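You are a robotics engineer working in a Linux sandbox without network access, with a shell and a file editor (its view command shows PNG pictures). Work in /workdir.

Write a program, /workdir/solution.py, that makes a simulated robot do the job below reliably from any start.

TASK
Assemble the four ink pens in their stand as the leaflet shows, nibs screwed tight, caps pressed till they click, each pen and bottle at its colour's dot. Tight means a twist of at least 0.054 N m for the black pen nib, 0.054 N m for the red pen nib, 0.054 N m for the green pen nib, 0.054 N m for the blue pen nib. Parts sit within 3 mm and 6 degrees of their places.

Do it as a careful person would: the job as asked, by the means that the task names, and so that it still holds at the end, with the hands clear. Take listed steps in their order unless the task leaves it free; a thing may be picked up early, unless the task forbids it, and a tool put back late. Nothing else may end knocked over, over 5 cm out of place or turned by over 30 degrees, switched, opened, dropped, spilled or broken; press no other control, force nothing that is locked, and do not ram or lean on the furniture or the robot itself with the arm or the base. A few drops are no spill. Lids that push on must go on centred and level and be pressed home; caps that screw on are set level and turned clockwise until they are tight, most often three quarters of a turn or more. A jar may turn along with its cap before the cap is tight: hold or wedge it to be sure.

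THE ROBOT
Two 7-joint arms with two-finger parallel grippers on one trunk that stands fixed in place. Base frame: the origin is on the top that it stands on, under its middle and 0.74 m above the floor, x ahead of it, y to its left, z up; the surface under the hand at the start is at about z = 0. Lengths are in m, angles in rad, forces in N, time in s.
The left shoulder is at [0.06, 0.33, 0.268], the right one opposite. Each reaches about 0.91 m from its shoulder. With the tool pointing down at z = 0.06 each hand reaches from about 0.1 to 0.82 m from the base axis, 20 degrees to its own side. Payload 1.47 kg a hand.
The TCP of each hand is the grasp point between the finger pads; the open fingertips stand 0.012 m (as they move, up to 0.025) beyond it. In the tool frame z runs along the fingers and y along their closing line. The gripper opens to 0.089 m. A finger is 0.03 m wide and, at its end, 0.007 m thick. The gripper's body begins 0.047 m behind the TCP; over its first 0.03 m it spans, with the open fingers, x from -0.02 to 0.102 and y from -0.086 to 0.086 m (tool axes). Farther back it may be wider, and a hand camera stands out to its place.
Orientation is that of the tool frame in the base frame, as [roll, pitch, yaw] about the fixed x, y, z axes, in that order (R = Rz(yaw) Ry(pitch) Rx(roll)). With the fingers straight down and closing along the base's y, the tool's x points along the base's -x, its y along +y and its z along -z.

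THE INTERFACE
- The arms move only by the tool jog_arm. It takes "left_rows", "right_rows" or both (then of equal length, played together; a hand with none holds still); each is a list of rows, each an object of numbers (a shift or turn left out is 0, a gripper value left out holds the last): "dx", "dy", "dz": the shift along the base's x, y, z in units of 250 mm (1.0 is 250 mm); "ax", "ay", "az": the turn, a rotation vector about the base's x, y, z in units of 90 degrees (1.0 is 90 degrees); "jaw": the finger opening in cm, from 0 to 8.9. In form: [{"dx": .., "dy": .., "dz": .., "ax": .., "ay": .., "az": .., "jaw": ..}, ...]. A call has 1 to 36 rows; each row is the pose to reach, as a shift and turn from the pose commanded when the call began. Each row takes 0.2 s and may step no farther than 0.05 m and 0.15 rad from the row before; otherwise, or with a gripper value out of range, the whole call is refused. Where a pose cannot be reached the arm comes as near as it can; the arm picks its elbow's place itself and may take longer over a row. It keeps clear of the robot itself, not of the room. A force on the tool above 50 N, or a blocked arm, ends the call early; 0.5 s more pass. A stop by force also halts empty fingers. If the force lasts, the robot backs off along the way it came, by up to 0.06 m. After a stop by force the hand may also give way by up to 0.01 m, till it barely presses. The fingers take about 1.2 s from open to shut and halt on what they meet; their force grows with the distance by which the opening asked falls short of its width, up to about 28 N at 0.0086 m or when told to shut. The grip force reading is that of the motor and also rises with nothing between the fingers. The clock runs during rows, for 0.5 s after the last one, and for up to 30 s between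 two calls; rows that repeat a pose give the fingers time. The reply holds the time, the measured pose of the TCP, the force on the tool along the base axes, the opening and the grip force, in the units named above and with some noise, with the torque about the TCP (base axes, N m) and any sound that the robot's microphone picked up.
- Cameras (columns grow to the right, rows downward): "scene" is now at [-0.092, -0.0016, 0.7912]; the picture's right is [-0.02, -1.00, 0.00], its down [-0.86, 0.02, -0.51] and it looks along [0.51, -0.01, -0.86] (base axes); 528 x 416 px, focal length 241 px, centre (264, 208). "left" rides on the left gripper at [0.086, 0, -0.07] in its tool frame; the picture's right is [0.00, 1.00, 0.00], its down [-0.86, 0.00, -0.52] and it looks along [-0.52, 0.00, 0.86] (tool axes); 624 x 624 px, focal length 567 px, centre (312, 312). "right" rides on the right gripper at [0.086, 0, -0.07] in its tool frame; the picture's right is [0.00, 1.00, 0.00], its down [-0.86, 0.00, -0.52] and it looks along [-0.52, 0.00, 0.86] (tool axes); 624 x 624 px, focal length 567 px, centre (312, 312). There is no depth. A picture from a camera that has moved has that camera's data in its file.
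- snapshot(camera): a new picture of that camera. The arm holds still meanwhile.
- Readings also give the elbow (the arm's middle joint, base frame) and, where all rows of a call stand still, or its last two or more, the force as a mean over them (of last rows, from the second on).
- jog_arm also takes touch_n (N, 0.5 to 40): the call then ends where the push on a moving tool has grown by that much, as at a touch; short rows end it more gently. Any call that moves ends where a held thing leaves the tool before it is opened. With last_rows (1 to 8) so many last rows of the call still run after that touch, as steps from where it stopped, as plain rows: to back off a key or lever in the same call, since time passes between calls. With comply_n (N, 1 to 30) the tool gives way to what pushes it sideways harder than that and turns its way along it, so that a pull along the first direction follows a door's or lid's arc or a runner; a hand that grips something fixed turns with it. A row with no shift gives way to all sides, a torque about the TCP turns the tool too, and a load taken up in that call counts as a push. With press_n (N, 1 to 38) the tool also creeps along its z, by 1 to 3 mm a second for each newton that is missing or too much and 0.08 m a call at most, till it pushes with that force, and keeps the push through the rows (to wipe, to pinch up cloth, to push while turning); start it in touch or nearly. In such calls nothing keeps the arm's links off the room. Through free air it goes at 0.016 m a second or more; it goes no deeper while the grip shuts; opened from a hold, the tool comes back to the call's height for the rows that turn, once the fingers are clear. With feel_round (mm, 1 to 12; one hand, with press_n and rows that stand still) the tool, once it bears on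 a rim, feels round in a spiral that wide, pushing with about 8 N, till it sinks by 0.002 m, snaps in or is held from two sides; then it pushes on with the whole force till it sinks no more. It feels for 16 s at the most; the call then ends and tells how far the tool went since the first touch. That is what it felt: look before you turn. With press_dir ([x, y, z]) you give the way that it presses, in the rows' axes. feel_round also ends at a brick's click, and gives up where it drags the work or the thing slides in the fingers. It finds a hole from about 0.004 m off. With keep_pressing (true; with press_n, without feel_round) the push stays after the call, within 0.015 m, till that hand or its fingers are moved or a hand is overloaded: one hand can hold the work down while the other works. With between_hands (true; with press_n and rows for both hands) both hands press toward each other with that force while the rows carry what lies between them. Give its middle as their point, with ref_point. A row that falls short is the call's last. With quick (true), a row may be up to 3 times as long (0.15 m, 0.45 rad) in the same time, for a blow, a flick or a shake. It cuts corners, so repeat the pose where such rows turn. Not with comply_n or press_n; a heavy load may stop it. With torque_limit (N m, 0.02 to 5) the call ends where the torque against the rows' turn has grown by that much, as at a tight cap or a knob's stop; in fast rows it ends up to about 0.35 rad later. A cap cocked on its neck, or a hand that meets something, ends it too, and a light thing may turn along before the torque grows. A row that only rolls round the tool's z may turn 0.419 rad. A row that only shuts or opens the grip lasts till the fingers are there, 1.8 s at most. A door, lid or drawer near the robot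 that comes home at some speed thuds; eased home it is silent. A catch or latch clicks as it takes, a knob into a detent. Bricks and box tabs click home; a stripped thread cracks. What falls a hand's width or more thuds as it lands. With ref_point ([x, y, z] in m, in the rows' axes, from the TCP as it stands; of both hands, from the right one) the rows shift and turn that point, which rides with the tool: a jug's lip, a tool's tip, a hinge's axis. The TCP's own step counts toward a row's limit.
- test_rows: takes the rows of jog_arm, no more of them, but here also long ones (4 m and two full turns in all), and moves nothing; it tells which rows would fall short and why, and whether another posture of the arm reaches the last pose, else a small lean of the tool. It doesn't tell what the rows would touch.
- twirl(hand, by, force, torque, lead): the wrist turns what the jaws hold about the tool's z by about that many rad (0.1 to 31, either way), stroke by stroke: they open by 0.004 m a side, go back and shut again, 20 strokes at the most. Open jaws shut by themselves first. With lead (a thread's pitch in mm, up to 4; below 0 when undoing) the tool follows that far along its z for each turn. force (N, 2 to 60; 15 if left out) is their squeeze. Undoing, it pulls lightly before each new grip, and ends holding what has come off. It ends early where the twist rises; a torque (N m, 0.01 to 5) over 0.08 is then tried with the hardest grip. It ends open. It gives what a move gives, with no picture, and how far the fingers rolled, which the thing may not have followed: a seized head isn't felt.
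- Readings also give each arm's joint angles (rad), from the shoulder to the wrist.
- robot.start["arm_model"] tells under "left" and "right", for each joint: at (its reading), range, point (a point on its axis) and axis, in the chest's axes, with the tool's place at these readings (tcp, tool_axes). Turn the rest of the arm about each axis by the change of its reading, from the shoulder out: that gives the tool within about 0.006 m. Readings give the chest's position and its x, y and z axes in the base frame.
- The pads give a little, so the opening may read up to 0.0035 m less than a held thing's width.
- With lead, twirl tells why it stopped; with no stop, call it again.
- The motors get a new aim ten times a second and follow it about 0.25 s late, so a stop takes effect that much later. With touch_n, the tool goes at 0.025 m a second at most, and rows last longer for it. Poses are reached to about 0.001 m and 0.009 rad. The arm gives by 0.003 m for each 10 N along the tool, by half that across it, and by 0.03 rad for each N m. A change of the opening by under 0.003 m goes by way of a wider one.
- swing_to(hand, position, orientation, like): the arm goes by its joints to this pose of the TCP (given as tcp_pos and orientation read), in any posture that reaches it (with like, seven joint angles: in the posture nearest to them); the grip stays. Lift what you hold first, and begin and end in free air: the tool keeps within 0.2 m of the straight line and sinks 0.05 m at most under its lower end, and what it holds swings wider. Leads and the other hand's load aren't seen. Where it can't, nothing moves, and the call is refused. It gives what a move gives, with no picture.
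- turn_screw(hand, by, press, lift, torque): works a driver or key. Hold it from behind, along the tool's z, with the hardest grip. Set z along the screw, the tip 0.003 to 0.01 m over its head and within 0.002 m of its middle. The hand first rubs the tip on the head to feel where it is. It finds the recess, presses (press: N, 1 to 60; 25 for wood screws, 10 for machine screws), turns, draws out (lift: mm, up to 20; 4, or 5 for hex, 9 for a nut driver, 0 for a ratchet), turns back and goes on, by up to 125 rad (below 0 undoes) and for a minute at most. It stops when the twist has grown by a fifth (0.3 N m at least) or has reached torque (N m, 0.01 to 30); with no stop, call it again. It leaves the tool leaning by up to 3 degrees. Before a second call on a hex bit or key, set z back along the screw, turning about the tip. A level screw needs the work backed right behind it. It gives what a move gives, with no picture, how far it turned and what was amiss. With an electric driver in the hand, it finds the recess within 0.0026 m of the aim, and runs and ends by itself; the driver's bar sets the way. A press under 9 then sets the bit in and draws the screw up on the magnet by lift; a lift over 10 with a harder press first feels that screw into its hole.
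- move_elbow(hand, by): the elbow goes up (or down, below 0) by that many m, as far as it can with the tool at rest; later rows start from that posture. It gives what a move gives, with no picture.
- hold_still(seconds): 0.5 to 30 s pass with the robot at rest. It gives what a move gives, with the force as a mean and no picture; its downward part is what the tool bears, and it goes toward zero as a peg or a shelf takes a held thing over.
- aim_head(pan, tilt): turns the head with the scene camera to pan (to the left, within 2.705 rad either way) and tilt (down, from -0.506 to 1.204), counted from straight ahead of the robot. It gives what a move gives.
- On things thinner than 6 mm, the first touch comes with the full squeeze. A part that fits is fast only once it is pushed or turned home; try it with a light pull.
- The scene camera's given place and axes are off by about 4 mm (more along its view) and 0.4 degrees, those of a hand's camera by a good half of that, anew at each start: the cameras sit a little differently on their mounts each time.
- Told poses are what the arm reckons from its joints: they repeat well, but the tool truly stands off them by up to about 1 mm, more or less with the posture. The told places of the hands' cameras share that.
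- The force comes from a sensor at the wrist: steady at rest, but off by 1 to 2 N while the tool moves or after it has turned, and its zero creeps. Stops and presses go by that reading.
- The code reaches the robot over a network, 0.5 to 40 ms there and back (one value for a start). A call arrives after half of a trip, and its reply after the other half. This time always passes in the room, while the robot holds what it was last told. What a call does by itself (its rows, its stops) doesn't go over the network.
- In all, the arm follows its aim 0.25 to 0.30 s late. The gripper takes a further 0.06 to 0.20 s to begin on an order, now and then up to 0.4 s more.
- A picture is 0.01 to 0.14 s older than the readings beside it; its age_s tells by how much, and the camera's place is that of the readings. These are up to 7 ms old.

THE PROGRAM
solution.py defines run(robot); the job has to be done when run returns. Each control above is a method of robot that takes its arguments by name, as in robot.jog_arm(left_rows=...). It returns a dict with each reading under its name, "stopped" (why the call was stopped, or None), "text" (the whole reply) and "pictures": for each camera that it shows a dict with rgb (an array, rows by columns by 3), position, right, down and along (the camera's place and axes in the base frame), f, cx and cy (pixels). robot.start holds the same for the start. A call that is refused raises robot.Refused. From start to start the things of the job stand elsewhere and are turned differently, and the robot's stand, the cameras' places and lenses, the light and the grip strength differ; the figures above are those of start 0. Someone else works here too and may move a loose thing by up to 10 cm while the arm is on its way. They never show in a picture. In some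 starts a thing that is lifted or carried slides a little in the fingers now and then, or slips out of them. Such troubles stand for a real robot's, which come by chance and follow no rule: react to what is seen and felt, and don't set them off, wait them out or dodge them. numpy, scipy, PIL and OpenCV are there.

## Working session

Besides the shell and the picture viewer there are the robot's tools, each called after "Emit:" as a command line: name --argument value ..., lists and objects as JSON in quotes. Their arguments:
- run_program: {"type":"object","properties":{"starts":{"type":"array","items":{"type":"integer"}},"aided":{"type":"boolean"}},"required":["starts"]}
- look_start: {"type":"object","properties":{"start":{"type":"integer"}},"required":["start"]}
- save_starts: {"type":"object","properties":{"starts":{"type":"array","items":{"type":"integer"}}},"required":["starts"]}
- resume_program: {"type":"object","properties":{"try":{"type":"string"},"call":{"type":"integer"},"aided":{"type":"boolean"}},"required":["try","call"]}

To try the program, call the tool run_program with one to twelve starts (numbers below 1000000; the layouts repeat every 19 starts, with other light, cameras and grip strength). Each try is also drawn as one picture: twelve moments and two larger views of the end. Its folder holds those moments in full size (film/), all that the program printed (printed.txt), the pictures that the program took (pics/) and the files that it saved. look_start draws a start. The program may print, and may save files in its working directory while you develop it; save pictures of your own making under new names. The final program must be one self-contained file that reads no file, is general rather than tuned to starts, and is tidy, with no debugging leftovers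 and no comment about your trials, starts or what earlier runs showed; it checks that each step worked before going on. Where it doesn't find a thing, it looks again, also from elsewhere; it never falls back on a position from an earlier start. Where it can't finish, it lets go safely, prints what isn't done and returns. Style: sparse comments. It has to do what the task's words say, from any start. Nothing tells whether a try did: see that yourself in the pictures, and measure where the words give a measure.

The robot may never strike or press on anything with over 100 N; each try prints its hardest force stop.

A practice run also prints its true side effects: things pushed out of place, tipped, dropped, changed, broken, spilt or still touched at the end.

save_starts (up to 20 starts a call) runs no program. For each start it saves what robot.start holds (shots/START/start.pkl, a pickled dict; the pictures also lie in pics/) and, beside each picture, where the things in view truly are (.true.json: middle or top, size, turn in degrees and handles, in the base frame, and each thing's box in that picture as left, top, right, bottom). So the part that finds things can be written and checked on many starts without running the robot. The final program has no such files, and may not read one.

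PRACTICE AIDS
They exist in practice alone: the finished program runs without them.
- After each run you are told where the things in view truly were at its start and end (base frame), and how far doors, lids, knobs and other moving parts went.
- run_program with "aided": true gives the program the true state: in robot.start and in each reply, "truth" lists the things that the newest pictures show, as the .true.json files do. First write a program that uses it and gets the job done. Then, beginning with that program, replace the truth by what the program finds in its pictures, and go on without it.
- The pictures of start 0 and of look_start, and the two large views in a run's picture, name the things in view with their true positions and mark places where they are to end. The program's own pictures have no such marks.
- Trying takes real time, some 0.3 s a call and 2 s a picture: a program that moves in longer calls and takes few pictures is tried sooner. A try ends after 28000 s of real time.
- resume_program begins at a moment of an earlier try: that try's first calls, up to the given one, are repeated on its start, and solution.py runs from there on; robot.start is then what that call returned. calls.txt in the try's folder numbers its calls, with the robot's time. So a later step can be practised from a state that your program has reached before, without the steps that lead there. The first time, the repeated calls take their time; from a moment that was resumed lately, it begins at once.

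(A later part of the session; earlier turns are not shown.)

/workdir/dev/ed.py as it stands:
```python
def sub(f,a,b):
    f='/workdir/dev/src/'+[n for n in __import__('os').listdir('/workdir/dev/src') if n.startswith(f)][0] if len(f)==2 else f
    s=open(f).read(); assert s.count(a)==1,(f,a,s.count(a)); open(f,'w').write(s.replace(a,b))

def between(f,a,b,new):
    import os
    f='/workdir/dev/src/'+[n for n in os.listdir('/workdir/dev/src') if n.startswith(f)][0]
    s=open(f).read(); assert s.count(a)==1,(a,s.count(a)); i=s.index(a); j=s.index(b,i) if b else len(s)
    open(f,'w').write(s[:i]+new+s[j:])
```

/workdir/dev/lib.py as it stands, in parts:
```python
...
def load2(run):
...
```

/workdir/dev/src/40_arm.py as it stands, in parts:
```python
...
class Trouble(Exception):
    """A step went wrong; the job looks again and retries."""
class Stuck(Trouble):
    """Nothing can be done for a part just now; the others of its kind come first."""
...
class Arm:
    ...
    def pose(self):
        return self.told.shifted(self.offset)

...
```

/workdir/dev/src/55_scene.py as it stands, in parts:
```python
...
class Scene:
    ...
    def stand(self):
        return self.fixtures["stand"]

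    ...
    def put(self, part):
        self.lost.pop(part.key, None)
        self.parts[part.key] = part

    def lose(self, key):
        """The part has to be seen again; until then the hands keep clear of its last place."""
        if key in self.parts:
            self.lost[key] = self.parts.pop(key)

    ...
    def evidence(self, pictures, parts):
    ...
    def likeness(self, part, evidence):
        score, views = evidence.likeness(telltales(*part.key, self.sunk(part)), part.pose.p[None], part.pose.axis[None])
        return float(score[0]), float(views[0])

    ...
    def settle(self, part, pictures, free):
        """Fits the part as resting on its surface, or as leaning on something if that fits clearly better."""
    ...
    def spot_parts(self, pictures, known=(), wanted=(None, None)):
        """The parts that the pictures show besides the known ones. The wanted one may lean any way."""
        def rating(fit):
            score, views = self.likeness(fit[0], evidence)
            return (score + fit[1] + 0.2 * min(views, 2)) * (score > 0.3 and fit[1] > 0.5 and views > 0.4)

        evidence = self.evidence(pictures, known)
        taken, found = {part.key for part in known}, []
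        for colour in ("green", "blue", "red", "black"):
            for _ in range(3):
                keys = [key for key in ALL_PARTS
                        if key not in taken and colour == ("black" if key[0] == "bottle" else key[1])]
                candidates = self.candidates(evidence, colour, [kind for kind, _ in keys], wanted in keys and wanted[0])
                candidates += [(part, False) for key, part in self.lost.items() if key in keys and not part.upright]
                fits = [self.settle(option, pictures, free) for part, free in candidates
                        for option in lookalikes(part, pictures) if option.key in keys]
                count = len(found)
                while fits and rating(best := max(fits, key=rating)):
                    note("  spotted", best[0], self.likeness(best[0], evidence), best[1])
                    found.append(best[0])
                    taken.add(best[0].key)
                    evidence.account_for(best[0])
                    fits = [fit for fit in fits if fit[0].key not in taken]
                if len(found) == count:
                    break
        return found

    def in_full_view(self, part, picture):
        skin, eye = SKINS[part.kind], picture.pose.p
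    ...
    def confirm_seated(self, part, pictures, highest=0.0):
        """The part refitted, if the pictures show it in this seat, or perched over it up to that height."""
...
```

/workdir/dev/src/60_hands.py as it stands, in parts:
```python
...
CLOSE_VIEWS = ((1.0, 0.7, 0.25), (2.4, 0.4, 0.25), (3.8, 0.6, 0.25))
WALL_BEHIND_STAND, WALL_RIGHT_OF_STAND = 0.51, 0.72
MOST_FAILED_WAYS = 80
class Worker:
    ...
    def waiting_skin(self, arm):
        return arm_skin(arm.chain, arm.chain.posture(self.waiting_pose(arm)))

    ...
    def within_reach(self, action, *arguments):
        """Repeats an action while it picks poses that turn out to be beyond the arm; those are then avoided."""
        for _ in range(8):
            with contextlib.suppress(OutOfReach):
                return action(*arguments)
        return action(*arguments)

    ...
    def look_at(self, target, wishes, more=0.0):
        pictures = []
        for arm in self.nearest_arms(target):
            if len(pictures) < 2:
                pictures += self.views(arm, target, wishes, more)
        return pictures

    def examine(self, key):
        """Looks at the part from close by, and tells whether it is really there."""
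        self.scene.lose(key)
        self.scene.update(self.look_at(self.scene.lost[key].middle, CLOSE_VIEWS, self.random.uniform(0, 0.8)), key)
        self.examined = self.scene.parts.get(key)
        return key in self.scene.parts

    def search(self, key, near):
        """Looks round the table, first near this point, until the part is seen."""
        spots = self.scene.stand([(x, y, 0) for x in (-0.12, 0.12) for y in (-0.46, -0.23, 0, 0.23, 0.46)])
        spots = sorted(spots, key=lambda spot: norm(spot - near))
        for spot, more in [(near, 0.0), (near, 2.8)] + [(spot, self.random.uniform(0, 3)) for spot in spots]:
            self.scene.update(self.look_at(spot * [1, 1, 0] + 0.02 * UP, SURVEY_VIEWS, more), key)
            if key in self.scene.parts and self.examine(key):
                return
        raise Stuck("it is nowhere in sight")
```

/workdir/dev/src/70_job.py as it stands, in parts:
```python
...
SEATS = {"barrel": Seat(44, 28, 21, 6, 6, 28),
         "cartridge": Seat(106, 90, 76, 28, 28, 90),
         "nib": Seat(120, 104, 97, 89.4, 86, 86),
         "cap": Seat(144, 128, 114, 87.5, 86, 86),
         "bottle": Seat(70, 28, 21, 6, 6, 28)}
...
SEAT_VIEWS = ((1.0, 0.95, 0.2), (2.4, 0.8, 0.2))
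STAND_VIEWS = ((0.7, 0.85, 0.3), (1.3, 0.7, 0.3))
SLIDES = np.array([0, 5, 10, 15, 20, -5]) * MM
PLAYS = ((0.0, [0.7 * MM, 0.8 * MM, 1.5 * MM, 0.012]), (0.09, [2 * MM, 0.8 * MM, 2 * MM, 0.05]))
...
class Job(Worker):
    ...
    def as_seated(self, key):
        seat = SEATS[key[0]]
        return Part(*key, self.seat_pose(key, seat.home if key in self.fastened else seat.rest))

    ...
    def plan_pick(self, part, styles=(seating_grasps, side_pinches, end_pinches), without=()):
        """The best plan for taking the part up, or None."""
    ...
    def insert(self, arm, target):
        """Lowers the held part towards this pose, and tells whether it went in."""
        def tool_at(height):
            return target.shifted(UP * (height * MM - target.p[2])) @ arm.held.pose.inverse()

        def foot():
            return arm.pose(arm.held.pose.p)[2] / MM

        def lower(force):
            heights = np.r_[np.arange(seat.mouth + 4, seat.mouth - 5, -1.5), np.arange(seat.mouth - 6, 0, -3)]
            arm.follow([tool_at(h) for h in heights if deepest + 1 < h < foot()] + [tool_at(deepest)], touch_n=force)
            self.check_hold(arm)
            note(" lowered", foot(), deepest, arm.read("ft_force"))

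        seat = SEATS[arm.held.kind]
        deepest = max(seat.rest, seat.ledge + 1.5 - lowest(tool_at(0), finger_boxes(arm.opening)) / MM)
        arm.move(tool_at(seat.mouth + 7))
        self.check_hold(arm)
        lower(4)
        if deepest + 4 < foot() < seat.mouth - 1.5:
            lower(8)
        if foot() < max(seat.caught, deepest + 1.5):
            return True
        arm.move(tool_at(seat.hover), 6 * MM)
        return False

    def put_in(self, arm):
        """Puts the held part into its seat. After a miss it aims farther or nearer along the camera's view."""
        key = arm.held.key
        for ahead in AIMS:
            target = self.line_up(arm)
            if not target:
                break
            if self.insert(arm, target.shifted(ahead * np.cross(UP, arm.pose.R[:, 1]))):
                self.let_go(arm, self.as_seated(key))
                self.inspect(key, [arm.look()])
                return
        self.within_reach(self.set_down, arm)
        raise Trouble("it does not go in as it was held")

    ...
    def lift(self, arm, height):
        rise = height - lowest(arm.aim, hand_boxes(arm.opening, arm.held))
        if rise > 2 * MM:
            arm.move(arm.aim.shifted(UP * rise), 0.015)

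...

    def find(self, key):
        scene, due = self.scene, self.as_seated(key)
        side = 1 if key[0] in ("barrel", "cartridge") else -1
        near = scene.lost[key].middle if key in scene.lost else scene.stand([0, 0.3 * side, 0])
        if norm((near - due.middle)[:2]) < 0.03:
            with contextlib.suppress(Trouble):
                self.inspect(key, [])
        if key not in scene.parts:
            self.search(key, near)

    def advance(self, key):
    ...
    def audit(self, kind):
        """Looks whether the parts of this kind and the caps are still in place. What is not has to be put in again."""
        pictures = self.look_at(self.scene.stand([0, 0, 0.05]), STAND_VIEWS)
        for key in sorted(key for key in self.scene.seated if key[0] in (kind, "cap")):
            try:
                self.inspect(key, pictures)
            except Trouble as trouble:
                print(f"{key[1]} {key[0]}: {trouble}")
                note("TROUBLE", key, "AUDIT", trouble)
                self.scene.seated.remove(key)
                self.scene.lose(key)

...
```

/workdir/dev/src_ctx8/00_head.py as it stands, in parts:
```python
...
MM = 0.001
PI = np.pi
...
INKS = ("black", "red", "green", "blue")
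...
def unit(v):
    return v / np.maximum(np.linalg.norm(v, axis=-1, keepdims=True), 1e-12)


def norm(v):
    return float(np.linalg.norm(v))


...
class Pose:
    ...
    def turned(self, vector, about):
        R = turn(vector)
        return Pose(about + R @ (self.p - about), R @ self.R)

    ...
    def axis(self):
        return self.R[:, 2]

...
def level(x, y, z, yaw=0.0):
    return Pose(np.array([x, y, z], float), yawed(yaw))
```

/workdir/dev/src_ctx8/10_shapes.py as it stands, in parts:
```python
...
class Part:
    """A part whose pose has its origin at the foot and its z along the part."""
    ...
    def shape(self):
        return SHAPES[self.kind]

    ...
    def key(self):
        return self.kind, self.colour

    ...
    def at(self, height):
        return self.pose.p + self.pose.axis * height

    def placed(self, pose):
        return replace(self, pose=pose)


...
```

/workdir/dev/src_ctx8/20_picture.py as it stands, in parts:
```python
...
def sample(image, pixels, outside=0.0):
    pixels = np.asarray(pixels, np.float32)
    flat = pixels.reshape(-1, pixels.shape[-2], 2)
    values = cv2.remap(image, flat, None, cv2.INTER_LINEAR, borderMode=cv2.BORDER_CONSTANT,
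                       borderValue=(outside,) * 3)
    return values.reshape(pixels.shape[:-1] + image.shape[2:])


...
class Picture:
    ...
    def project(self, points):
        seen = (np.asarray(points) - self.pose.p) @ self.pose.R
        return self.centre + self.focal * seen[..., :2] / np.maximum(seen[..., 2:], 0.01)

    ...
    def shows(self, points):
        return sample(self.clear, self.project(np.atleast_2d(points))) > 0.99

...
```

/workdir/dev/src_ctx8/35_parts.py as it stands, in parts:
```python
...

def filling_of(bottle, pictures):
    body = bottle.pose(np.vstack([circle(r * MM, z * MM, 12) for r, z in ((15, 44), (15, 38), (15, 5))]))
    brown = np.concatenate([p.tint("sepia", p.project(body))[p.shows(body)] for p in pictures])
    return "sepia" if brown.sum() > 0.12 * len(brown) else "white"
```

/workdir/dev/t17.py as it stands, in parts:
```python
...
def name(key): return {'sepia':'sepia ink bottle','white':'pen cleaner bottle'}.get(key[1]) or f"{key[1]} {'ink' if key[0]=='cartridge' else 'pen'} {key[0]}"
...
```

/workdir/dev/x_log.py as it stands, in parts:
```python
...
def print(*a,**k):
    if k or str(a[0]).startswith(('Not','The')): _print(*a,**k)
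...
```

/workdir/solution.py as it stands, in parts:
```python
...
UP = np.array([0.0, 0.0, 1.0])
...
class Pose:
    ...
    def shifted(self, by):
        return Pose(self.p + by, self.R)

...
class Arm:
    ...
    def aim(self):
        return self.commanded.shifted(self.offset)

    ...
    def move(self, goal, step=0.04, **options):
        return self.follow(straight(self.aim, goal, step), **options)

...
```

```bash
cd /workdir/dev; cat > t55.py <<'EOF'
from lib import *
from t17 import name
res={}
for run in sys.argv[1:]:
    D,E,get=load2(run); ns=[n for n in sorted(E) if E[n]['scene'] and not E[n]['held'] and E[n]['opening']>0.08]
    groups=[]
    for n in ns:
        if groups and n-groups[-1][-1]<=3 and len(groups[-1])<3: groups[-1].append(n)
        else: groups.append([n])
    for g in groups[4:]:
        P=[get(n) for n in g]; S=P[0].scene; T={t['name']:t for p in P for t in p.truth}
        for c in INKS:
            t=T.get(name(('cap',c)))
            if not t or 3<t['tilt']<177 or t['centre'][2]>0.05: continue
            up=Part('cap',c,level(*t['centre'][:2],t['centre'][2]-0.024)); dn=up.placed(up.pose.turned(PI*up.pose.R[:,0],up.middle))
            ev=S.evidence(P,[p for p in S.parts.values() if p.key in S.seated]); r=[]
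            for h in (up,dn):
                f,s=S.settle(h,P,False); sc,v=S.likeness(f,ev); r.append((sc+s+0.2*min(v,2),v))
            if r[0][1]>0.4: res.setdefault((c,t['tilt']>90),[]).append((round(r[0][0]-r[1][0],2),round(r[0][1],1)))
for k,v in sorted(res.items()): v=sorted(v); print(k,len(v),v[:5],'median',v[len(v)//2],v[-2:])
EOF
export OMP_NUM_THREADS=1; (python3 t55.py 030_start63 030_start60 030_start64 030_start71 > /tmp/a1 & python3 t55.py 030_start58 030_start59 030_start62 > /tmp/a2; wait); cat /tmp/a1 /tmp/a2
```

```text
('black', False) 23 [(np.float64(0.2), 0.4), (np.float64(0.21), 1.0), (np.float64(0.24), 0.7), (np.float64(0.25), 1.0), (np.float64(0.28), 0.9)] median (np.float64(0.43), 2.0) [(np.float64(0.6), 2.7), (np.float64(0.62), 1.0)]
('blue', False) 18 [(np.float64(0.31), 0.6), (np.float64(0.4), 1.0), (np.float64(0.41), 1.0), (np.float64(0.42), 1.0), (np.float64(0.43), 1.0)] median (np.float64(0.46), 2.2) [(np.float64(0.54), 1.0), (np.float64(0.58), 1.0)]
('blue', True) 7 [(np.float64(0.07), 2.7), (np.float64(0.1), 2.7), (np.float64(0.1), 3.0), (np.float64(0.11), 2.3), (np.float64(0.13), 1.7)] median (np.float64(0.11), 2.3) [(np.float64(0.14), 2.3), (np.float64(0.17), 2.3)]
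('green', False) 43 [(np.float64(0.32), 1.8), (np.float64(0.37), 1.0), (np.float64(0.39), 1.6), (np.float64(0.4), 1.0), (np.float64(0.41), 1.5)] median (np.float64(0.49), 2.7) [(np.float64(0.56), 2.8), (np.float64(0.58), 1.0)]
('red', False) 41 [(np.float64(0.1), 0.4), (np.float64(0.24), 0.5), (np.float64(0.36), 1.5), (np.float64(0.41), 2.0), (np.float64(0.42), 1.0)] median (np.float64(0.49), 3.0) [(np.float64(0.56), 1.7), (np.float64(0.57), 1.0)]
('black', False) 31 [(np.float64(0.29), 1.0), (np.float64(0.3), 1.0), (np.float64(0.3), 1.0), (np.float64(0.34), 0.7), (np.float64(0.4), 0.7)] median (np.float64(0.47), 1.0) [(np.float64(0.61), 1.0), (np.float64(0.62), 1.0)]
('blue', False) 7 [(np.float64(0.41), 1.0), (np.float64(0.44), 1.0), (np.float64(0.44), 2.9), (np.float64(0.45), 2.8), (np.float64(0.48), 1.0)] median (np.float64(0.45), 2.8) [(np.float64(0.48), 2.9), (np.float64(0.57), 1.6)]
('green', False) 30 [(np.float64(0.09), 0.4), (np.float64(0.22), 0.5), (np.float64(0.29), 0.7), (np.float64(0.37), 1.0), (np.float64(0.38), 0.7)] median (np.float64(0.49), 2.7) [(np.float64(0.6), 1.0), (np.float64(0.61), 1.0)]
('red', False) 26 [(np.float64(0.12), 0.4), (np.float64(0.35), 1.2), (np.float64(0.42), 0.9), (np.float64(0.42), 1.0), (np.float64(0.43), 1.8)] median (np.float64(0.49), 1.0) [(np.float64(0.59), 1.0), (np.float64(0.61), 1.0)]
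```

```bash
cd /workdir/dev; cat > t56.py <<'EOF'
from lib import *
from t17 import name
def band_contrast(cap, pictures):
    contrasts = []
    for picture in pictures:
        sight = unit(picture.pose.p - cap.middle)
        front = sight - cap.pose.axis * (sight @ cap.pose.axis)
        spots = np.array([cap.at(height * MM) for height in (4, 10, 44, 38)]) + unit(front) * cap.shape.radius
        if norm(front) > 0.35 and picture.shows(spots).all():
            paleness = np.log(sample(picture.image, picture.project(spots)).min(1) + 10)
            contrasts.append(paleness @ [1, -1, -1, 1])
    return contrasts
res={}
for run in sys.argv[1:]:
    D,E,get=load2(run); ns=[n for n in sorted(E) if E[n]['scene'] and not E[n]['held'] and E[n]['opening']>0.08]
    groups=[]
    for n in ns:
        if groups and n-groups[-1][-1]<=3 and len(groups[-1])<3: groups[-1].append(n)
        else: groups.append([n])
    for g in groups[4:]:
        P=[get(n) for n in g]; T={t['name']:t for p in P for t in p.truth}
        nx=[n for n in sorted(E) if n>g[-1]]
        if not nx: continue
        S=get(nx[0]).scene
        for c in INKS:
            t=T.get(name(('cap',c))); p=S.parts.get(('cap',c))
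            if not t or not p or norm(p.middle-t['centre'])>0.008 or t['centre'][2]>0.06: continue
            v=band_contrast(p,P)
            if v: res.setdefault((c,int(round(t['tilt']/45)*45),int(round(np.degrees(np.arccos(np.clip(p.pose.axis[2],-1,1)))/45)*45)),[]).append((round(float(np.mean(v)),2),len(v),run[-2:],g[0]))
for k,v in sorted(res.items()): v=sorted(v); print(k,len(v),v[:3],'median',v[len(v)//2][0],v[-1][0])
EOF
export OMP_NUM_THREADS=1; (python3 t56.py 030_start63 030_start60 030_start64 030_start71 > /tmp/a1 & python3 t56.py 030_start58 030_start59 030_start62 030_start66 > /tmp/a2; wait); cat /tmp/a1 /tmp/a2
```

```text
('black', 0, 0) 15 [(0.26, 1, '60', 482), (0.44, 3, '60', 458), (0.61, 1, '71', 268)] median 0.89 1.38
('black', 0, 180) 1 [(1.15, 1, '60', 464)] median 1.15 1.15
('black', 90, 90) 11 [(0.4, 3, '64', 505), (1.08, 1, '63', 410), (1.24, 1, '63', 105)] median 1.3 1.54
('blue', 0, 0) 14 [(0.36, 1, '71', 84), (0.37, 3, '60', 520), (0.39, 1, '71', 316)] median 0.43 0.65
('blue', 90, 90) 17 [(-0.35, 1, '63', 449), (0.89, 2, '63', 244), (0.92, 3, '63', 410)] median 0.98 1.13
('blue', 135, 45) 1 [(-0.61, 2, '63', 600)] median -0.61 -0.61
('blue', 180, 0) 3 [(-1.0, 3, '63', 672), (-0.99, 3, '63', 731), (-0.74, 2, '63', 858)] median -0.99 -0.74
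('green', 0, 0) 33 [(-0.17, 1, '71', 289), (-0.15, 1, '71', 84), (-0.1, 1, '71', 370)] median 0.47 0.81
('red', 0, 0) 30 [(-0.07, 1, '60', 371), (0.24, 2, '63', 449), (0.39, 1, '63', 442)] median 0.6 1.1
('black', 0, 0) 45 [(0.4, 2, '59', 327), (0.44, 1, '62', 500), (0.46, 1, '66', 1139)] median 0.87 1.41
('blue', 0, 0) 21 [(-0.04, 1, '66', 521), (0.02, 1, '66', 527), (0.24, 1, '66', 942)] median 0.53 1.08
('green', 0, 0) 41 [(0.06, 1, '58', 149), (0.1, 2, '58', 155), (0.14, 3, '58', 537)] median 0.46 0.68
('green', 90, 90) 1 [(0.95, 2, '59', 470)] median 0.95 0.95
('red', 0, 0) 38 [(0.16, 1, '66', 483), (0.16, 3, '59', 421), (0.18, 1, '66', 514)] median 0.66 1.01
('red', 90, 90) 3 [(1.14, 3, '66', 1248), (1.25, 3, '58', 692), (1.29, 3, '66', 1279)] median 1.25 1.29
```

```bash
cd /workdir/dev; cat > e.py <<'EOF'
from ed import *
sub('35','''def filling_of(bottle, pictures):''','''def right_way_round(cap, pictures):
    """The cap as it is, or end for end if its silver band plainly shows at the other end."""
    contrast = 0
    for picture in pictures:
        sight = unit(picture.pose.p - cap.middle)
        front = sight - cap.pose.axis * (sight @ cap.pose.axis)
        spots = np.array([cap.at(height * MM) for height in (4, 10, 38, 44)]) + unit(front) * cap.shape.radius
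        if norm(front) > 0.35 and picture.shows(spots).all():
            contrast += np.log(sample(picture.image, picture.project(spots)).min(1) + 10) @ [1, -1, 1, -1]
    return cap if contrast > -0.9 else cap.placed(cap.pose.turned(PI * cap.pose.R[:, 0], cap.middle))


def filling_of(bottle, pictures):''')
sub('55','''        return found

    def in_full_view''','''        return [right_way_round(part, pictures) if part.kind == "cap" else part for part in found]

    def in_full_view''')
sub('60','''        """Looks round the table, first near this point, until the part is seen."""''','''        """Looks round the table, first near this point, and tells whether the part was seen."""''')
sub('60','''                return
        raise Stuck("it is nowhere in sight")
''','''                return True
        return False
''')
sub('70','''    def find(self, key):
''','''    def search_pens(self, key):
        """Tells whether a nib or cap has dropped onto a pen of another colour."""
        pictures = self.look_at_stand()
        for seat in [(key[0], colour) for colour in INKS if key[0] in ("nib", "cap")]:
            seen = self.scene.confirm_seated(replace(self.as_seated(seat), colour=key[1]), pictures)
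            if seen and seat not in self.scene.seated:
                self.scene.put(seen)
        return key in self.scene.parts

    def find(self, key):
''')
sub('70','''        if key not in scene.parts:
            self.search(key, near)
''','''        if not (key in scene.parts or self.search(key, near) or self.search_pens(key)):
            raise Stuck("it is nowhere in sight")
''')
sub('70','''        pictures = self.look_at(self.scene.stand([0, 0, 0.05]), STAND_VIEWS)
''','''        pictures = self.look_at_stand()
''')
sub('70','STAND_VIEWS = ((0.7, 0.85, 0.3), (1.3, 0.7, 0.3))\n','')
sub('60','WALL_BEHIND_STAND, WALL_RIGHT_OF_STAND = 0.51','STAND_VIEWS = ((0.7, 0.85, 0.3), (1.3, 0.7, 0.3))\nWALL_BEHIND_STAND, WALL_RIGHT_OF_STAND = 0.51')
sub('60','''    def examine(self, key):''','''    def look_at_stand(self):
        return self.look_at(self.scene.stand([0, 0, 0.05]), STAND_VIEWS)

    def examine(self, key):''')
sub('70','''        self.within_reach(self.set_down, arm)
        raise Trouble("it does not go in as it was held")''','''        self.lift(arm, min(SEATS[key[0]].hover * MM, arm.pose(arm.held.pose.p)[2]) + 0.02)
        self.within_reach(self.set_down, arm)
        raise Trouble("it does not go in as it was held")''')
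EOF
python3 e.py; cat > t57.py <<'EOF'
from lib import *
D,E,get=load2('030_start66')
class R: start=D['start']
job=Job(R)
ns=[n for n in sorted(E) if 889<n<900]; print(ns)
P=[get(n) for n in ns[:2]]; job.scene=S=P[0].scene; job.waiting_skins={a:job.waiting_skin(a) for a in job.arms}
job.look_at_stand=lambda:P
def note(*a): print(*[(x.key,x.middle) if isinstance(x,Part) else x for x in a])
import lib; lib.note=note
for k in [('nib','green'),('nib','blue'),('cap','black')]:
    S.lose(k); print(k,job.search_pens(k))
print(job.plan_pick(S.parts['nib','green']))
EOF
python3 t57.py | cut -c1-200
```

```text
[893, 895, 897, 899]
  seated? (('nib', 'green'), array([ 0.31, -0.1 ,  0.11])) [-0.15  0.3   0.28] [   0.5     0.87 1000.  ] 0.0 0.9327517747879028 2
  seated? (('nib', 'green'), array([ 0.31, -0.15,  0.11])) [-0.15  0.01  0.18] [ -3.4   -6.02 999.98] 0.0 0.9426560401916504 2
  seated? (('nib', 'green'), array([ 0.31, -0.21,  0.11])) [-0.12  0.32 -0.92] [ -0.72   6.77 999.98] -0.07637938441232194 0.2366834580898285 2
  seated? (('nib', 'green'), array([ 0.31, -0.26,  0.11])) [-0.5  -0.32 -3.25] [ -9.76   0.58 999.95] 0.7751937245213708 0.8902885913848877 2
('nib', 'green') True
  seated? (('nib', 'blue'), array([ 0.31, -0.1 ,  0.11])) [-0.15  0.3   0.28] [   0.5     0.87 1000.  ] -0.058139527952948286 0.9327517747879028 2
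  seated? (('nib', 'blue'), array([ 0.31, -0.15,  0.11])) [-0.15  0.01  0.18] [ -3.4   -6.02 999.98] -0.08720929539480875 0.9426560401916504 2
  seated? (('nib', 'blue'), array([ 0.31, -0.21,  0.11])) [-0.12  0.32 -0.92] [ -0.72   6.77 999.98] 0.0 0.2366834580898285 2
  seated? (('nib', 'blue'), array([ 0.31, -0.26,  0.11])) [-0.63  0.1  -2.99] [-12.44   0.98 999.92] -0.17134060693341632 0.9061700701713562 2
('nib', 'blue') False
  seated? (('cap', 'black'), array([ 0.31, -0.1 ,  0.11])) [-0.3   1.63 -0.27] [-15.94  55.25 998.35] 0.3603890607523364 0.35039880871772766 2
  seated? (('cap', 'black'), array([ 0.31, -0.15,  0.11])) [0.28 0.69 0.53] [  9.35  12.44 999.88] -0.02131782818672269 0.3064444363117218 2
  seated? (('cap', 'black'), array([ 0.31, -0.21,  0.11])) [-1.14 -2.14  2.15] [-39.03 -54.04 997.78] 0.010551248872002891 0.37081244587898254 2
  seated? (('cap', 'black'), array([ 0.31, -0.26,  0.11])) [-0.95 -1.51  0.12] [-23.12 -34.74 999.13] 0.025383793683939202 0.29673779010772705 2
('cap', 'black') False
 plans seating_grasps (np.float64(0.22421905621781169), 'right', -1.8331892078824439, 0.0) 0.025
Plan(cost=np.float64(0.22421905621781169), arm=<lib.Arm object at 0x7fa6e2273d90>, grasp=Pose(p=array([ 0.31, -0.26,  0.12]), R=array([[ 0.26,  0.97,  0.  ],
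       [ 0.97, -0.26,  0.  ],
       [ 0.  ,  0.  , -1.  ]])), jaw=0.025)
```

```bash
cd /workdir/dev; cat > e.py <<'EOF'
from ed import *
sub('70','''        self.lift(arm, min(SEATS[key[0]].hover * MM, arm.pose(arm.held.pose.p)[2]) + 0.02)
''','''        arm.move(arm.aim.shifted(UP * 0.02))
''')
EOF
python3 e.py; python3 final.py; cd ..; wc solution.py; sed -n 1,62p solution.py; grep -n "#" solution.py; grep -n "note\|truth\|open(\|print(" solution.py
```

```text
unused name module caught
unused name module home
unused name module ledge
unused name module hover
unused name module mouth
long lines []
2146 lines
  2146  12158 103155 solution.py
"""Assemble four ink pens and stow two bottles in their stand, in the leaflet's order."""
import collections
import contextlib
import itertools
import re
from dataclasses import dataclass, replace

import cv2
import numpy as np
from scipy.ndimage import gaussian_filter1d, maximum_filter1d
from scipy.spatial import cKDTree
from scipy.spatial.distance import cdist
from scipy.spatial.transform import Rotation

MM = 0.001
PI = np.pi
UP = np.array([0.0, 0.0, 1.0])
DOWN = np.diag([-1.0, 1.0, -1.0])
INKS = ("black", "red", "green", "blue")
FILLINGS = ("sepia", "white")

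STAND_TOP = 28 * MM
PEN_HOLES = np.array([78, 26, -26, -78]) * MM
WELLS = np.array([136, -136]) * MM
DOT_ROW = -30 * MM
RACK_TOP = 26 * MM
RACK_FLOOR = 6 * MM
BOARD_TOP = 12 * MM
HOLDER_TOPS = {"rack": RACK_TOP, "board": BOARD_TOP}
HOLDER_HALF = np.array([50, 100]) * MM
HOLDER_STEPS = np.array([(0, y, 0) for y in (0, 20, -20, 45, -45)] + [(20, 0, 0), (-20, 0, 0)]) * MM
HOLDER_GRID = np.array([(x, y, 0) for x in (-26, 26) for y in (-78, -26, 26, 78)]) * MM

WIDE_OPEN = 0.089
PAD_HALF = 15.5 * MM
PAD_MIDDLE = np.array([0.0, 0.0, 0.015])
CAMERA_AT = np.array([0.0857, 0.0, -0.0703])
CAMERA_LEAN = 0.5436
HEAD_POST = np.array([-0.1, 0.0, 0.0])


# ---------------------------------------------------------------- geometry

def unit(v):
    return v / np.maximum(np.linalg.norm(v, axis=-1, keepdims=True), 1e-12)


def norm(v):
    return float(np.linalg.norm(v))


def turn(vector):
    return cv2.Rodrigues(np.asarray(vector, float))[0]


def turn_vector(matrix):
    return Rotation.from_matrix(matrix).as_rotvec()


def yawed(angle):
    return turn(UP * angle)

42:# ---------------------------------------------------------------- geometry
121:# ---------------------------------------------------------------- shapes
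291:# ---------------------------------------------------------------- pictures
314:    # Shade is reddish here, so warmth is taken net of brightness.
335:        # The camera's place is taken from the tool's reading, so that both share one bias.
472:# ---------------------------------------------------------------- finding things
761:# ---------------------------------------------------------------- arms
805:        self.limits[[3, 5], 0] = 0.45, 0.1  # a straight elbow or wrist is singular
999:# ---------------------------------------------------------------- keeping clear
1106:        needed = min(margin, gap_now + 0.02 * (norm(joints - begin) - 0.2))  # an arm that is too near has to draw away
1204:# ---------------------------------------------------------------- the scene
1439:# ---------------------------------------------------------------- moving and looking
1651:# ---------------------------------------------------------------- the job
2095:                print(f"{key[1]} {key[0]}: {trouble}")
2108:                print(f"{key[1]} {key[0]}: {trouble}")
2137:            print(reason)
2142:        print(f"Not done: {missing}" if missing else "The pens are assembled and the bottles are in place.")
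```

```bash
cd /workdir; cp solution.py dev/final_031.py; md5sum solution.py
```

```text
951607d68ee4bdd3618a03980d034016  solution.py
```

Emit:
run_program --starts '[210,212,213,217,221,223,224,225,226,227]'

```text
start 210: the program ran to its end; ended at 952 s after 489 calls; force stops 0; side effects: none; picture: runs/031_start210/film.png
truly, at the start (base frame, m): black pen barrel middle [0.422, 0.254, 0.048], turned -116.0 degrees; black ink cartridge middle [0.352, 0.229, 0.044], turned -116.0 degrees; red pen barrel middle [0.469, 0.231, 0.048], turned -116.0 degrees; red ink cartridge middle [0.306, 0.251, 0.044], turned -116.0 degrees; green pen barrel middle [0.328, 0.298, 0.048], turned -116.0 degrees; green ink cartridge middle [0.446, 0.184, 0.044], turned -116.0 degrees; blue pen barrel middle [0.375, 0.276, 0.048], turned -116.0 degrees; blue ink cartridge middle [0.399, 0.207, 0.044], turned -116.0 degrees; sepia ink bottle middle [0.391, -0.218, 0.032], turned -11.0 degrees; pen cleaner bottle middle [0.389, 0.068, 0.032], turned 173.0 degrees; black pen nib middle [0.379, -0.325, 0.021], turned 133.0 degrees; red pen nib middle [0.34, -0.349, 0.033], turned -147.0 degrees; red pen cap middle [0.261, -0.489, 0.024], turned 43.0 degrees; green pen nib middle [0.282, -0.376, 0.033], turned -58.0 degrees; green pen cap middle [0.351, -0.421, 0.036], turned -90.0 degrees; blue pen nib middle [0.18, -0.324, 0.021], turned 26.0 degrees
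truly, at the end (base frame, m): black pen barrel middle [0.306, -0.002, 0.048], turned -152.0 degrees; red pen barrel middle [0.306, -0.054, 0.048], turned -152.0 degrees; green pen barrel middle [0.306, -0.106, 0.048], turned 87.0 degrees; blue pen barrel middle [0.306, -0.158, 0.048], turned -153.0 degrees; sepia ink bottle middle [0.306, 0.056, 0.038], turned 81.0 degrees; pen cleaner bottle middle [0.306, -0.216, 0.038], turned -173.0 degrees; black pen cap middle [0.306, -0.002, 0.11], turned -151.0 degrees; red pen cap middle [0.306, -0.054, 0.11], turned -125.0 degrees; green pen cap middle [0.306, -0.106, 0.11], turned 90.0 degrees; blue pen cap middle [0.306, -0.158, 0.11], turned 165.0 degrees; barrel holder middle [0.387, 0.241, 0.013], turned -116.0 degrees; nib holder middle [0.325, -0.395, 0.011], turned -90.0 degrees
The pens are assembled and the bottles are in place.

start 212: the program ran to its end; ended at 1058 s after 572 calls; force stops 0; side effects: none; picture: runs/031_start212/film.png
truly, at the start (base frame, m): black pen barrel middle [0.339, 0.315, 0.048], turned -64.0 degrees; black ink cartridge middle [0.316, 0.245, 0.044], turned -64.0 degrees; red pen barrel middle [0.386, 0.338, 0.048], turned -64.0 degrees; red ink cartridge middle [0.269, 0.222, 0.044], turned -64.0 degrees; green pen barrel middle [0.246, 0.269, 0.048], turned -64.0 degrees; green ink cartridge middle [0.409, 0.291, 0.044], turned -64.0 degrees; blue pen barrel middle [0.293, 0.292, 0.048], turned -64.0 degrees; blue ink cartridge middle [0.362, 0.268, 0.044], turned -64.0 degrees; sepia ink bottle middle [0.523, -0.337, 0.032], turned -32.0 degrees; pen cleaner bottle middle [0.466, 0.01, 0.032], turned 25.0 degrees; black pen nib middle [0.369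, -0.299, 0.033], turned -35.0 degrees; black pen cap middle [0.192, -0.39, 0.024], turned -22.0 degrees; red pen nib middle [0.326, -0.311, 0.033], turned -93.0 degrees; red pen cap middle [0.318, -0.474, 0.024], turned -77.0 degrees; green pen nib middle [0.274, -0.308, 0.033], turned -93.0 degrees; green pen cap middle [0.323, -0.363, 0.036], turned -93.0 degrees
truly, at the end (base frame, m): black pen barrel middle [0.306, -0.002, 0.048], turned 87.0 degrees; red pen barrel middle [0.306, -0.054, 0.048], turned 147.0 degrees; green pen barrel middle [0.306, -0.106, 0.048], turned -153.0 degrees; blue pen barrel middle [0.306, -0.158, 0.048], turned 87.0 degrees; sepia ink bottle middle [0.306, 0.056, 0.038], turned -168.0 degrees; pen cleaner bottle middle [0.306, -0.217, 0.038], turned -18.0 degrees; black pen cap middle [0.306, -0.002, 0.111], turned 127.0 degrees; red pen cap middle [0.306, -0.054, 0.11], turned 149.0 degrees; green pen cap middle [0.306, -0.106, 0.11], turned 42.0 degrees; blue pen cap middle [0.306, -0.158, 0.11], turned 82.0 degrees; barrel holder middle [0.327, 0.28, 0.013], turned -64.0 degrees; nib holder middle [0.298, -0.336, 0.011], turned -93.0 degrees
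black barrel: the left arm was stopped: stopped in row 10 (left hand): the held thing left the tool; the commanded pose is now the measured one
black barrel: it does not go in as it was held
The pens are assembled and the bottles are in place.

start 213: the program ran to its end; ended at 955 s after 511 calls; force stops 0; side effects: none; picture: runs/031_start213/film.png
truly, at the start (base frame, m): black pen barrel middle [0.265, 0.253, 0.048], turned -119.0 degrees; red pen barrel middle [0.311, 0.228, 0.048], turned -119.0 degrees; green pen barrel middle [0.174, 0.303, 0.048], turned -119.0 degrees; blue pen barrel middle [0.22, 0.278, 0.048], turned -119.0 degrees; sepia ink bottle middle [0.294, -0.193, 0.032], turned -46.0 degrees; pen cleaner bottle middle [0.299, -0.031, 0.032], turned -94.0 degrees; black pen nib middle [0.37, -0.358, 0.021], turned -11.0 degrees; black pen cap middle [0.123, -0.483, 0.024], turned -179.0 degrees; red pen nib middle [0.261, -0.383, 0.033], turned 31.0 degrees; red pen cap middle [0.199, -0.421, 0.036], turned -90.0 degrees; green pen cap middle [0.251, -0.467, 0.024], turned -74.0 degrees; blue pen cap middle [0.37, -0.452, 0.024], turned 63.0 degrees; leaflet middle [0.506, -0.109, 0.133], turned -97.0 degrees; nib holder middle [0.225, -0.395, 0.011], turned -90.0 degrees
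truly, at the end (base frame, m): black pen barrel middle [0.206, -0.002, 0.048], turned -92.0 degrees; red pen barrel middle [0.206, -0.054, 0.048], turned 148.0 degrees; green pen barrel middle [0.206, -0.106, 0.048], turned -153.0 degrees; green ink cartridge middle [0.206, -0.106, 0.066], turned -170.0 degrees; blue pen barrel middle [0.206, -0.158, 0.048], turned -153.0 degrees; blue ink cartridge middle [0.206, -0.158, 0.066], turned 60.0 degrees; sepia ink bottle middle [0.206, 0.056, 0.038], turned 99.0 degrees; pen cleaner bottle middle [0.206, -0.216, 0.038], turned -48.0 degrees; black pen cap middle [0.206, -0.002, 0.11], turned -6.0 degrees; red pen cap middle [0.206, -0.054, 0.111], turned 32.0 degrees; green pen cap middle [0.206, -0.106, 0.111], turned -36.0 degrees; blue pen cap middle [0.206, -0.158, 0.11], turned -131.0 degrees; barrel holder middle [0.23, 0.242, 0.013], turned -119.0 degrees; nib holder middle [0.225, -0.395, 0.011], turned -90.0 degrees
The pens are assembled and the bottles are in place.

start 217: the program ran to its end; ended at 994 s after 515 calls; force stops 0; side effects: none; picture: runs/031_start217/film.png
truly, at the start (base frame, m): black pen barrel middle [0.325, 0.405, 0.048], turned -100.0 degrees; red pen barrel middle [0.376, 0.395, 0.048], turned -100.0 degrees; green pen barrel middle [0.222, 0.423, 0.048], turned -100.0 degrees; blue pen barrel middle [0.273, 0.414, 0.048], turned -100.0 degrees; blue ink cartridge middle [0.315, 0.354, 0.044], turned -100.0 degrees; sepia ink bottle middle [0.398, -0.137, 0.032], turned 31.0 degrees; pen cleaner bottle middle [0.407, 0.048, 0.032], turned -59.0 degrees; black pen nib middle [0.367, -0.277, 0.008], turned -68.0 degrees; black pen cap middle [0.267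, -0.376, 0.024], turned -108.0 degrees; red pen nib middle [0.262, -0.243, 0.033], turned -84.0 degrees; red pen cap middle [0.311, -0.409, 0.024], turned -173.0 degrees; green pen nib middle [0.229, -0.235, 0.033], turned -114.0 degrees; green pen cap middle [0.352, -0.39, 0.024], turned 140.0 degrees; blue pen nib middle [0.168, -0.286, 0.033], turned 90.0 degrees; blue pen cap middle [0.498, -0.344, 0.024], turned 148.0 degrees; leaflet middle [0.616, -0.011, 0.133], turned -100.0 degrees
truly, at the end (base frame, m): black pen barrel middle [0.306, 0.098, 0.048], turned -153.0 degrees; red pen barrel middle [0.306, 0.046, 0.048], turned 147.0 degrees; green pen barrel middle [0.306, -0.006, 0.048], turned 87.0 degrees; blue pen barrel middle [0.306, -0.058, 0.048], turned -153.0 degrees; sepia ink bottle middle [0.306, 0.156, 0.038], turned 152.0 degrees; pen cleaner bottle middle [0.306, -0.116, 0.038], turned -105.0 degrees; black pen cap middle [0.306, 0.098, 0.11], turned 2.0 degrees; red pen cap middle [0.306, 0.046, 0.11], turned 46.0 degrees; green pen cap middle [0.306, -0.006, 0.11], turned -11.0 degrees; blue pen cap middle [0.306, -0.058, 0.11], turned -37.0 degrees; barrel holder middle [0.294, 0.384, 0.013], turned -100.0 degrees; nib holder middle [0.239, -0.272, 0.011], turned -84.0 degrees
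The pens are assembled and the bottles are in place.

start 221: the program ran to its end; ended at 953 s after 495 calls; force stops 0; side effects: none; picture: runs/031_start221/film.png
truly, at the start (base frame, m): black pen barrel middle [0.39, 0.335, 0.048], turned -96.0 degrees; black ink cartridge middle [0.333, 0.289, 0.044], turned -96.0 degrees; red pen barrel middle [0.442, 0.33, 0.048], turned -96.0 degrees; red ink cartridge middle [0.281, 0.294, 0.044], turned -96.0 degrees; green pen barrel middle [0.286, 0.346, 0.048], turned -96.0 degrees; green ink cartridge middle [0.436, 0.278, 0.044], turned -96.0 degrees; blue pen barrel middle [0.338, 0.34, 0.048], turned -96.0 degrees; blue ink cartridge middle [0.384, 0.283, 0.044], turned -96.0 degrees; sepia ink bottle middle [0.407, -0.177, 0.032], turned 106.0 degrees; pen cleaner bottle middle [0.391, -0.055, 0.032], turned 118.0 degrees; black pen nib middle [0.434, -0.349, 0.021], turned -172.0 degrees; black pen cap middle [0.254, -0.422, 0.024], turned -120.0 degrees; red pen nib middle [0.412, -0.279, 0.021], turned -156.0 degrees; red pen cap middle [0.312, -0.412, 0.024], turned 83.0 degrees; green pen nib middle [0.327, -0.253, 0.021], turned -43.0 degrees; green pen cap middle [0.396, -0.405, 0.024], turned -30.0 degrees
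truly, at the end (base frame, m): black pen barrel middle [0.306, 0.048, 0.048], turned -152.0 degrees; red pen barrel middle [0.306, -0.004, 0.048], turned -152.0 degrees; red ink cartridge middle [0.305, -0.004, 0.066], turned 164.0 degrees; green pen barrel middle [0.306, -0.056, 0.048], turned -152.0 degrees; green ink cartridge middle [0.306, -0.056, 0.066], turned 175.0 degrees; blue pen barrel middle [0.306, -0.108, 0.048], turned -152.0 degrees; blue ink cartridge middle [0.306, -0.108, 0.066], turned 178.0 degrees; sepia ink bottle middle [0.306, 0.106, 0.038], turned -93.0 degrees; pen cleaner bottle middle [0.306, -0.166, 0.038], turned -62.0 degrees; black pen cap middle [0.306, 0.048, 0.11], turned 21.0 degrees; red pen cap middle [0.306, -0.004, 0.11], turned 75.0 degrees; green pen cap middle [0.306, -0.056, 0.11], turned -44.0 degrees; blue pen cap middle [0.306, -0.108, 0.11], turned -99.0 degrees; barrel holder middle [0.361, 0.312, 0.013], turned -96.0 degrees; nib holder middle [0.325, -0.345, 0.011], turned -90.0 degrees
The pens are assembled and the bottles are in place.

start 223: the program ran to its end; ended at 951 s after 498 calls; force stops 0; side effects: none; picture: runs/031_start223/film.png
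truly, at the start (base frame, m): black pen barrel middle [0.285, 0.209, 0.048], turned -57.0 degrees; black ink cartridge middle [0.269, 0.137, 0.044], turned -57.0 degrees; red pen barrel middle [0.329, 0.237, 0.048], turned -57.0 degrees; green pen barrel middle [0.197, 0.153, 0.048], turned -57.0 degrees; green ink cartridge middle [0.357, 0.193, 0.044], turned -57.0 degrees; blue pen barrel middle [0.241, 0.181, 0.048], turned -57.0 degrees; blue ink cartridge middle [0.313, 0.165, 0.044], turned -57.0 degrees; sepia ink bottle middle [0.375, -0.266, 0.032], turned -172.0 degrees; pen cleaner bottle middle [0.457, -0.124, 0.032], turned 90.0 degrees; black pen nib middle [0.403, -0.369, 0.033], turned -90.0 degrees; black pen cap middle [0.209, -0.402, 0.024], turned -157.0 degrees; red pen nib middle [0.351, -0.369, 0.033], turned -90.0 degrees; red pen cap middle [0.292, -0.497, 0.024], turned 43.0 degrees; green pen nib middle [0.275, -0.314, 0.007], turned -12.0 degrees; green pen cap middle [0.348, -0.443, 0.036], turned 82.0 degrees; blue pen cap middle [0.45, -0.454, 0.024], turned 61.0 degrees
truly, at the end (base frame, m): black pen barrel middle [0.306, -0.002, 0.048], turned 148.0 degrees; red pen barrel middle [0.306, -0.054, 0.048], turned 147.0 degrees; red ink cartridge middle [0.306, -0.054, 0.066], turned 178.0 degrees; green pen barrel middle [0.306, -0.106, 0.048], turned -93.0 degrees; green ink cartridge middle [0.306, -0.107, 0.066], turned 178.0 degrees; blue pen barrel middle [0.306, -0.158, 0.048], turned 147.0 degrees; blue ink cartridge middle [0.306, -0.158, 0.066], turned -157.0 degrees; sepia ink bottle middle [0.306, 0.056, 0.038], turned -141.0 degrees; pen cleaner bottle middle [0.306, -0.216, 0.038], turned -60.0 degrees; black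 pen cap middle [0.306, -0.002, 0.11], turned -38.0 degrees; red pen cap middle [0.306, -0.054, 0.11], turned 58.0 degrees; green pen cap middle [0.306, -0.106, 0.11], turned -102.0 degrees; blue pen cap middle [0.306, -0.158, 0.11], turned -166.0 degrees; nib holder middle [0.325, -0.395, 0.011], turned -90.0 degrees; barrel holder middle [0.277, 0.173, 0.013], turned -57.0 degrees
The pens are assembled and the bottles are in place.

start 224: the program ran to its end; ended at 1043 s after 528 calls; force stops 0; side effects: none; picture: runs/031_start224/film.png
truly, at the start (base frame, m): black pen barrel middle [0.311, 0.345, 0.048], turned -55.0 degrees; black ink cartridge middle [0.298, 0.273, 0.044], turned -55.0 degrees; red pen barrel middle [0.354, 0.375, 0.048], turned -55.0 degrees; green pen barrel middle [0.226, 0.286, 0.048], turned -55.0 degrees; green ink cartridge middle [0.384, 0.332, 0.044], turned -55.0 degrees; blue pen barrel middle [0.269, 0.316, 0.048], turned -55.0 degrees; blue ink cartridge middle [0.341, 0.303, 0.044], turned -55.0 degrees; sepia ink bottle middle [0.459, -0.093, 0.032], turned -86.0 degrees; pen cleaner bottle middle [0.428, 0.065, 0.032], turned -100.0 degrees; black pen nib middle [0.362, -0.208, 0.008], turned -178.0 degrees; black pen cap middle [0.193, -0.279, 0.036], turned -137.0 degrees; red pen cap middle [0.291, -0.369, 0.024], turned -176.0 degrees; green pen cap middle [0.311, -0.31, 0.036], turned -90.0 degrees; blue pen cap middle [0.366, -0.385, 0.024], turned -114.0 degrees; leaflet middle [0.615, 0.009, 0.133], turned -91.0 degrees; nib holder middle [0.285, -0.284, 0.011], turned -90.0 degrees
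truly, at the end (base frame, m): black pen barrel middle [0.306, 0.098, 0.048], turned -153.0 degrees; red pen barrel middle [0.306, 0.046, 0.048], turned -153.0 degrees; green pen barrel middle [0.306, -0.006, 0.048], turned -93.0 degrees; blue pen barrel middle [0.306, -0.058, 0.048], turned -32.0 degrees; sepia ink bottle middle [0.306, 0.156, 0.038], turned 126.0 degrees; pen cleaner bottle middle [0.306, -0.116, 0.038], turned -54.0 degrees; black pen cap middle [0.306, 0.098, 0.11], turned -81.0 degrees; red pen cap middle [0.306, 0.046, 0.11], turned 42.0 degrees; green pen cap middle [0.306, -0.006, 0.11], turned -119.0 degrees; blue pen cap middle [0.306, -0.058, 0.11], turned -131.0 degrees; barrel holder middle [0.305, 0.309, 0.013], turned -55.0 degrees; nib holder middle [0.285, -0.284, 0.011], turned -90.0 degrees
sepia bottle: the fingers did not close on it alone
The pens are assembled and the bottles are in place.

start 225: the program ran to its end; ended at 999 s after 510 calls; force stops 0; side effects: none; picture: runs/031_start225/film.png
truly, at the start (base frame, m): black pen barrel middle [0.285, 0.405, 0.048], turned -78.0 degrees; red pen barrel middle [0.336, 0.415, 0.048], turned -78.0 degrees; green pen barrel middle [0.183, 0.383, 0.048], turned -78.0 degrees; blue pen barrel middle [0.234, 0.394, 0.048], turned -78.0 degrees; sepia ink bottle middle [0.35, -0.097, 0.032], turned -144.0 degrees; pen cleaner bottle middle [0.333, 0.152, 0.032], turned -96.0 degrees; black pen cap middle [0.157, -0.321, 0.024], turned -97.0 degrees; red pen cap middle [0.282, -0.358, 0.024], turned 166.0 degrees; green pen cap middle [0.301, -0.321, 0.036], turned -90.0 degrees; blue pen cap middle [0.391, -0.397, 0.024], turned -71.0 degrees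; leaflet middle [0.557, 0.079, 0.133], turned -102.0 degrees; nib holder middle [0.275, -0.295, 0.011], turned -90.0 degrees; barrel holder middle [0.265, 0.374, 0.013], turned -78.0 degrees
truly, at the end (base frame, m): black pen barrel middle [0.256, 0.098, 0.048], turned 87.0 degrees; red pen barrel middle [0.256, 0.046, 0.048], turned 148.0 degrees; green pen barrel middle [0.256, -0.006, 0.048], turned 147.0 degrees; blue pen barrel middle [0.256, -0.058, 0.048], turned 147.0 degrees; sepia ink bottle middle [0.256, 0.156, 0.038], turned 151.0 degrees; pen cleaner bottle middle [0.256, -0.116, 0.038], turned 85.0 degrees; black pen cap middle [0.256, 0.098, 0.11], turned -32.0 degrees; red pen cap middle [0.256, 0.046, 0.11], turned 35.0 degrees; green pen cap middle [0.256, -0.006, 0.11], turned -116.0 degrees; blue pen cap middle [0.256, -0.058, 0.11], turned -85.0 degrees; barrel holder middle [0.264, 0.374, 0.013], turned -78.0 degrees; nib holder middle [0.275, -0.295, 0.011], turned -90.0 degrees
The pens are assembled and the bottles are in place.

start 226: the program ran to its end; ended at 1107 s after 580 calls; force stops 0; side effects: none; picture: runs/031_start226/film.png
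truly, at the start (base frame, m): black pen barrel middle [0.371, 0.473, 0.048], turned -115.0 degrees; red pen barrel middle [0.418, 0.451, 0.048], turned -115.0 degrees; green ink cartridge middle [0.396, 0.404, 0.044], turned -115.0 degrees; blue pen barrel middle [0.323, 0.495, 0.048], turned -115.0 degrees; blue ink cartridge middle [0.349, 0.426, 0.044], turned -115.0 degrees; sepia ink bottle middle [0.462, -0.056, 0.032], turned -81.0 degrees; pen cleaner bottle middle [0.403, 0.222, 0.032], turned 76.0 degrees; black pen nib middle [0.425, -0.11, 0.008], turned 158.0 degrees; black pen cap middle [0.244, -0.276, 0.024], turned 29.0 degrees; red pen nib middle [0.368, -0.127, 0.021], turned -20.0 degrees; red pen cap middle [0.327, -0.224, 0.036], turned 175.0 degrees; green pen nib middle [0.317, -0.154, 0.033], turned -124.0 degrees; green pen cap middle [0.351, -0.269, 0.024], turned 176.0 degrees; blue pen cap middle [0.44, -0.257, 0.024], turned -137.0 degrees; barrel holder middle [0.336, 0.46, 0.013], turned -115.0 degrees; nib holder middle [0.325, -0.195, 0.011], turned -90.0 degrees
truly, at the end (base frame, m): black pen barrel middle [0.306, 0.198, 0.048], turned -152.0 degrees; red pen barrel middle [0.306, 0.146, 0.048], turned -152.0 degrees; green pen barrel middle [0.306, 0.094, 0.048], turned -151.0 degrees; blue pen barrel middle [0.306, 0.042, 0.048], turned -152.0 degrees; sepia ink bottle middle [0.306, 0.257, 0.038], turned 126.0 degrees; pen cleaner bottle middle [0.306, -0.016, 0.038], turned 78.0 degrees; black pen cap middle [0.306, 0.198, 0.11], turned 110.0 degrees; red pen cap middle [0.306, 0.146, 0.11], turned -91.0 degrees; green pen cap middle [0.306, 0.094, 0.11], turned -2.0 degrees; blue pen cap middle [0.306, 0.042, 0.11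], turned 1.0 degrees; barrel holder middle [0.336, 0.46, 0.013], turned -115.0 degrees; nib holder middle [0.325, -0.195, 0.011], turned -90.0 degrees
white bottle: it does not go in as it was held
The pens are assembled and the bottles are in place.

start 227: the program ran to its end; ended at 990 s after 505 calls; force stops 0; side effects: none; picture: runs/031_start227/film.png
truly, at the start (base frame, m): black pen barrel middle [0.236, 0.093, 0.048], turned -59.0 degrees; red pen barrel middle [0.28, 0.12, 0.048], turned -59.0 degrees; green pen barrel middle [0.147, 0.039, 0.048], turned -59.0 degrees; blue pen barrel middle [0.191, 0.066, 0.048], turned -59.0 degrees; sepia ink bottle middle [0.417, -0.467, 0.032], turned -19.0 degrees; pen cleaner bottle middle [0.388, -0.152, 0.032], turned 41.0 degrees; black pen nib middle [0.383, -0.601, 0.033], turned 100.0 degrees; black pen cap middle [0.23, -0.682, 0.024], turned 53.0 degrees; red pen nib middle [0.35, -0.585, 0.033], turned -130.0 degrees; red pen cap middle [0.282, -0.674, 0.024], turned -41.0 degrees; green pen nib middle [0.276, -0.527, 0.021], turned 159.0 degrees; green pen cap middle [0.315, -0.715, 0.024], turned -71.0 degrees; blue pen nib middle [0.165, -0.558, 0.021], turned -62.0 degrees; blue pen cap middle [0.415, -0.681, 0.024], turned -62.0 degrees; leaflet middle [0.584, -0.168, 0.133], turned -85.0 degrees; barrel holder middle [0.227, 0.057, 0.013], turned -59.0 degrees
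truly, at the end (base frame, m): black pen barrel middle [0.306, -0.202, 0.048], turned -153.0 degrees; red pen barrel middle [0.306, -0.254, 0.048], turned 148.0 degrees; green pen barrel middle [0.306, -0.306, 0.048], turned 149.0 degrees; green ink cartridge middle [0.306, -0.306, 0.066], turned 178.0 degrees; blue pen barrel middle [0.306, -0.358, 0.048], turned -33.0 degrees; blue ink cartridge middle [0.306, -0.358, 0.066], turned 177.0 degrees; sepia ink bottle middle [0.306, -0.144, 0.038], turned -154.0 degrees; black pen cap middle [0.306, -0.202, 0.11], turned -91.0 degrees; red pen cap middle [0.306, -0.254, 0.11], turned 144.0 degrees; green pen cap middle [0.306, -0.306, 0.11], turned 120.0 degrees; blue pen cap middle [0.306, -0.358, 0.11], turned 125.0 degrees; nib holder middle [0.325, -0.595, 0.011], turned -90.0 degrees; barrel holder middle [0.227, 0.057, 0.013], turned -59.0 degrees
The pens are assembled and the bottles are in place.
```

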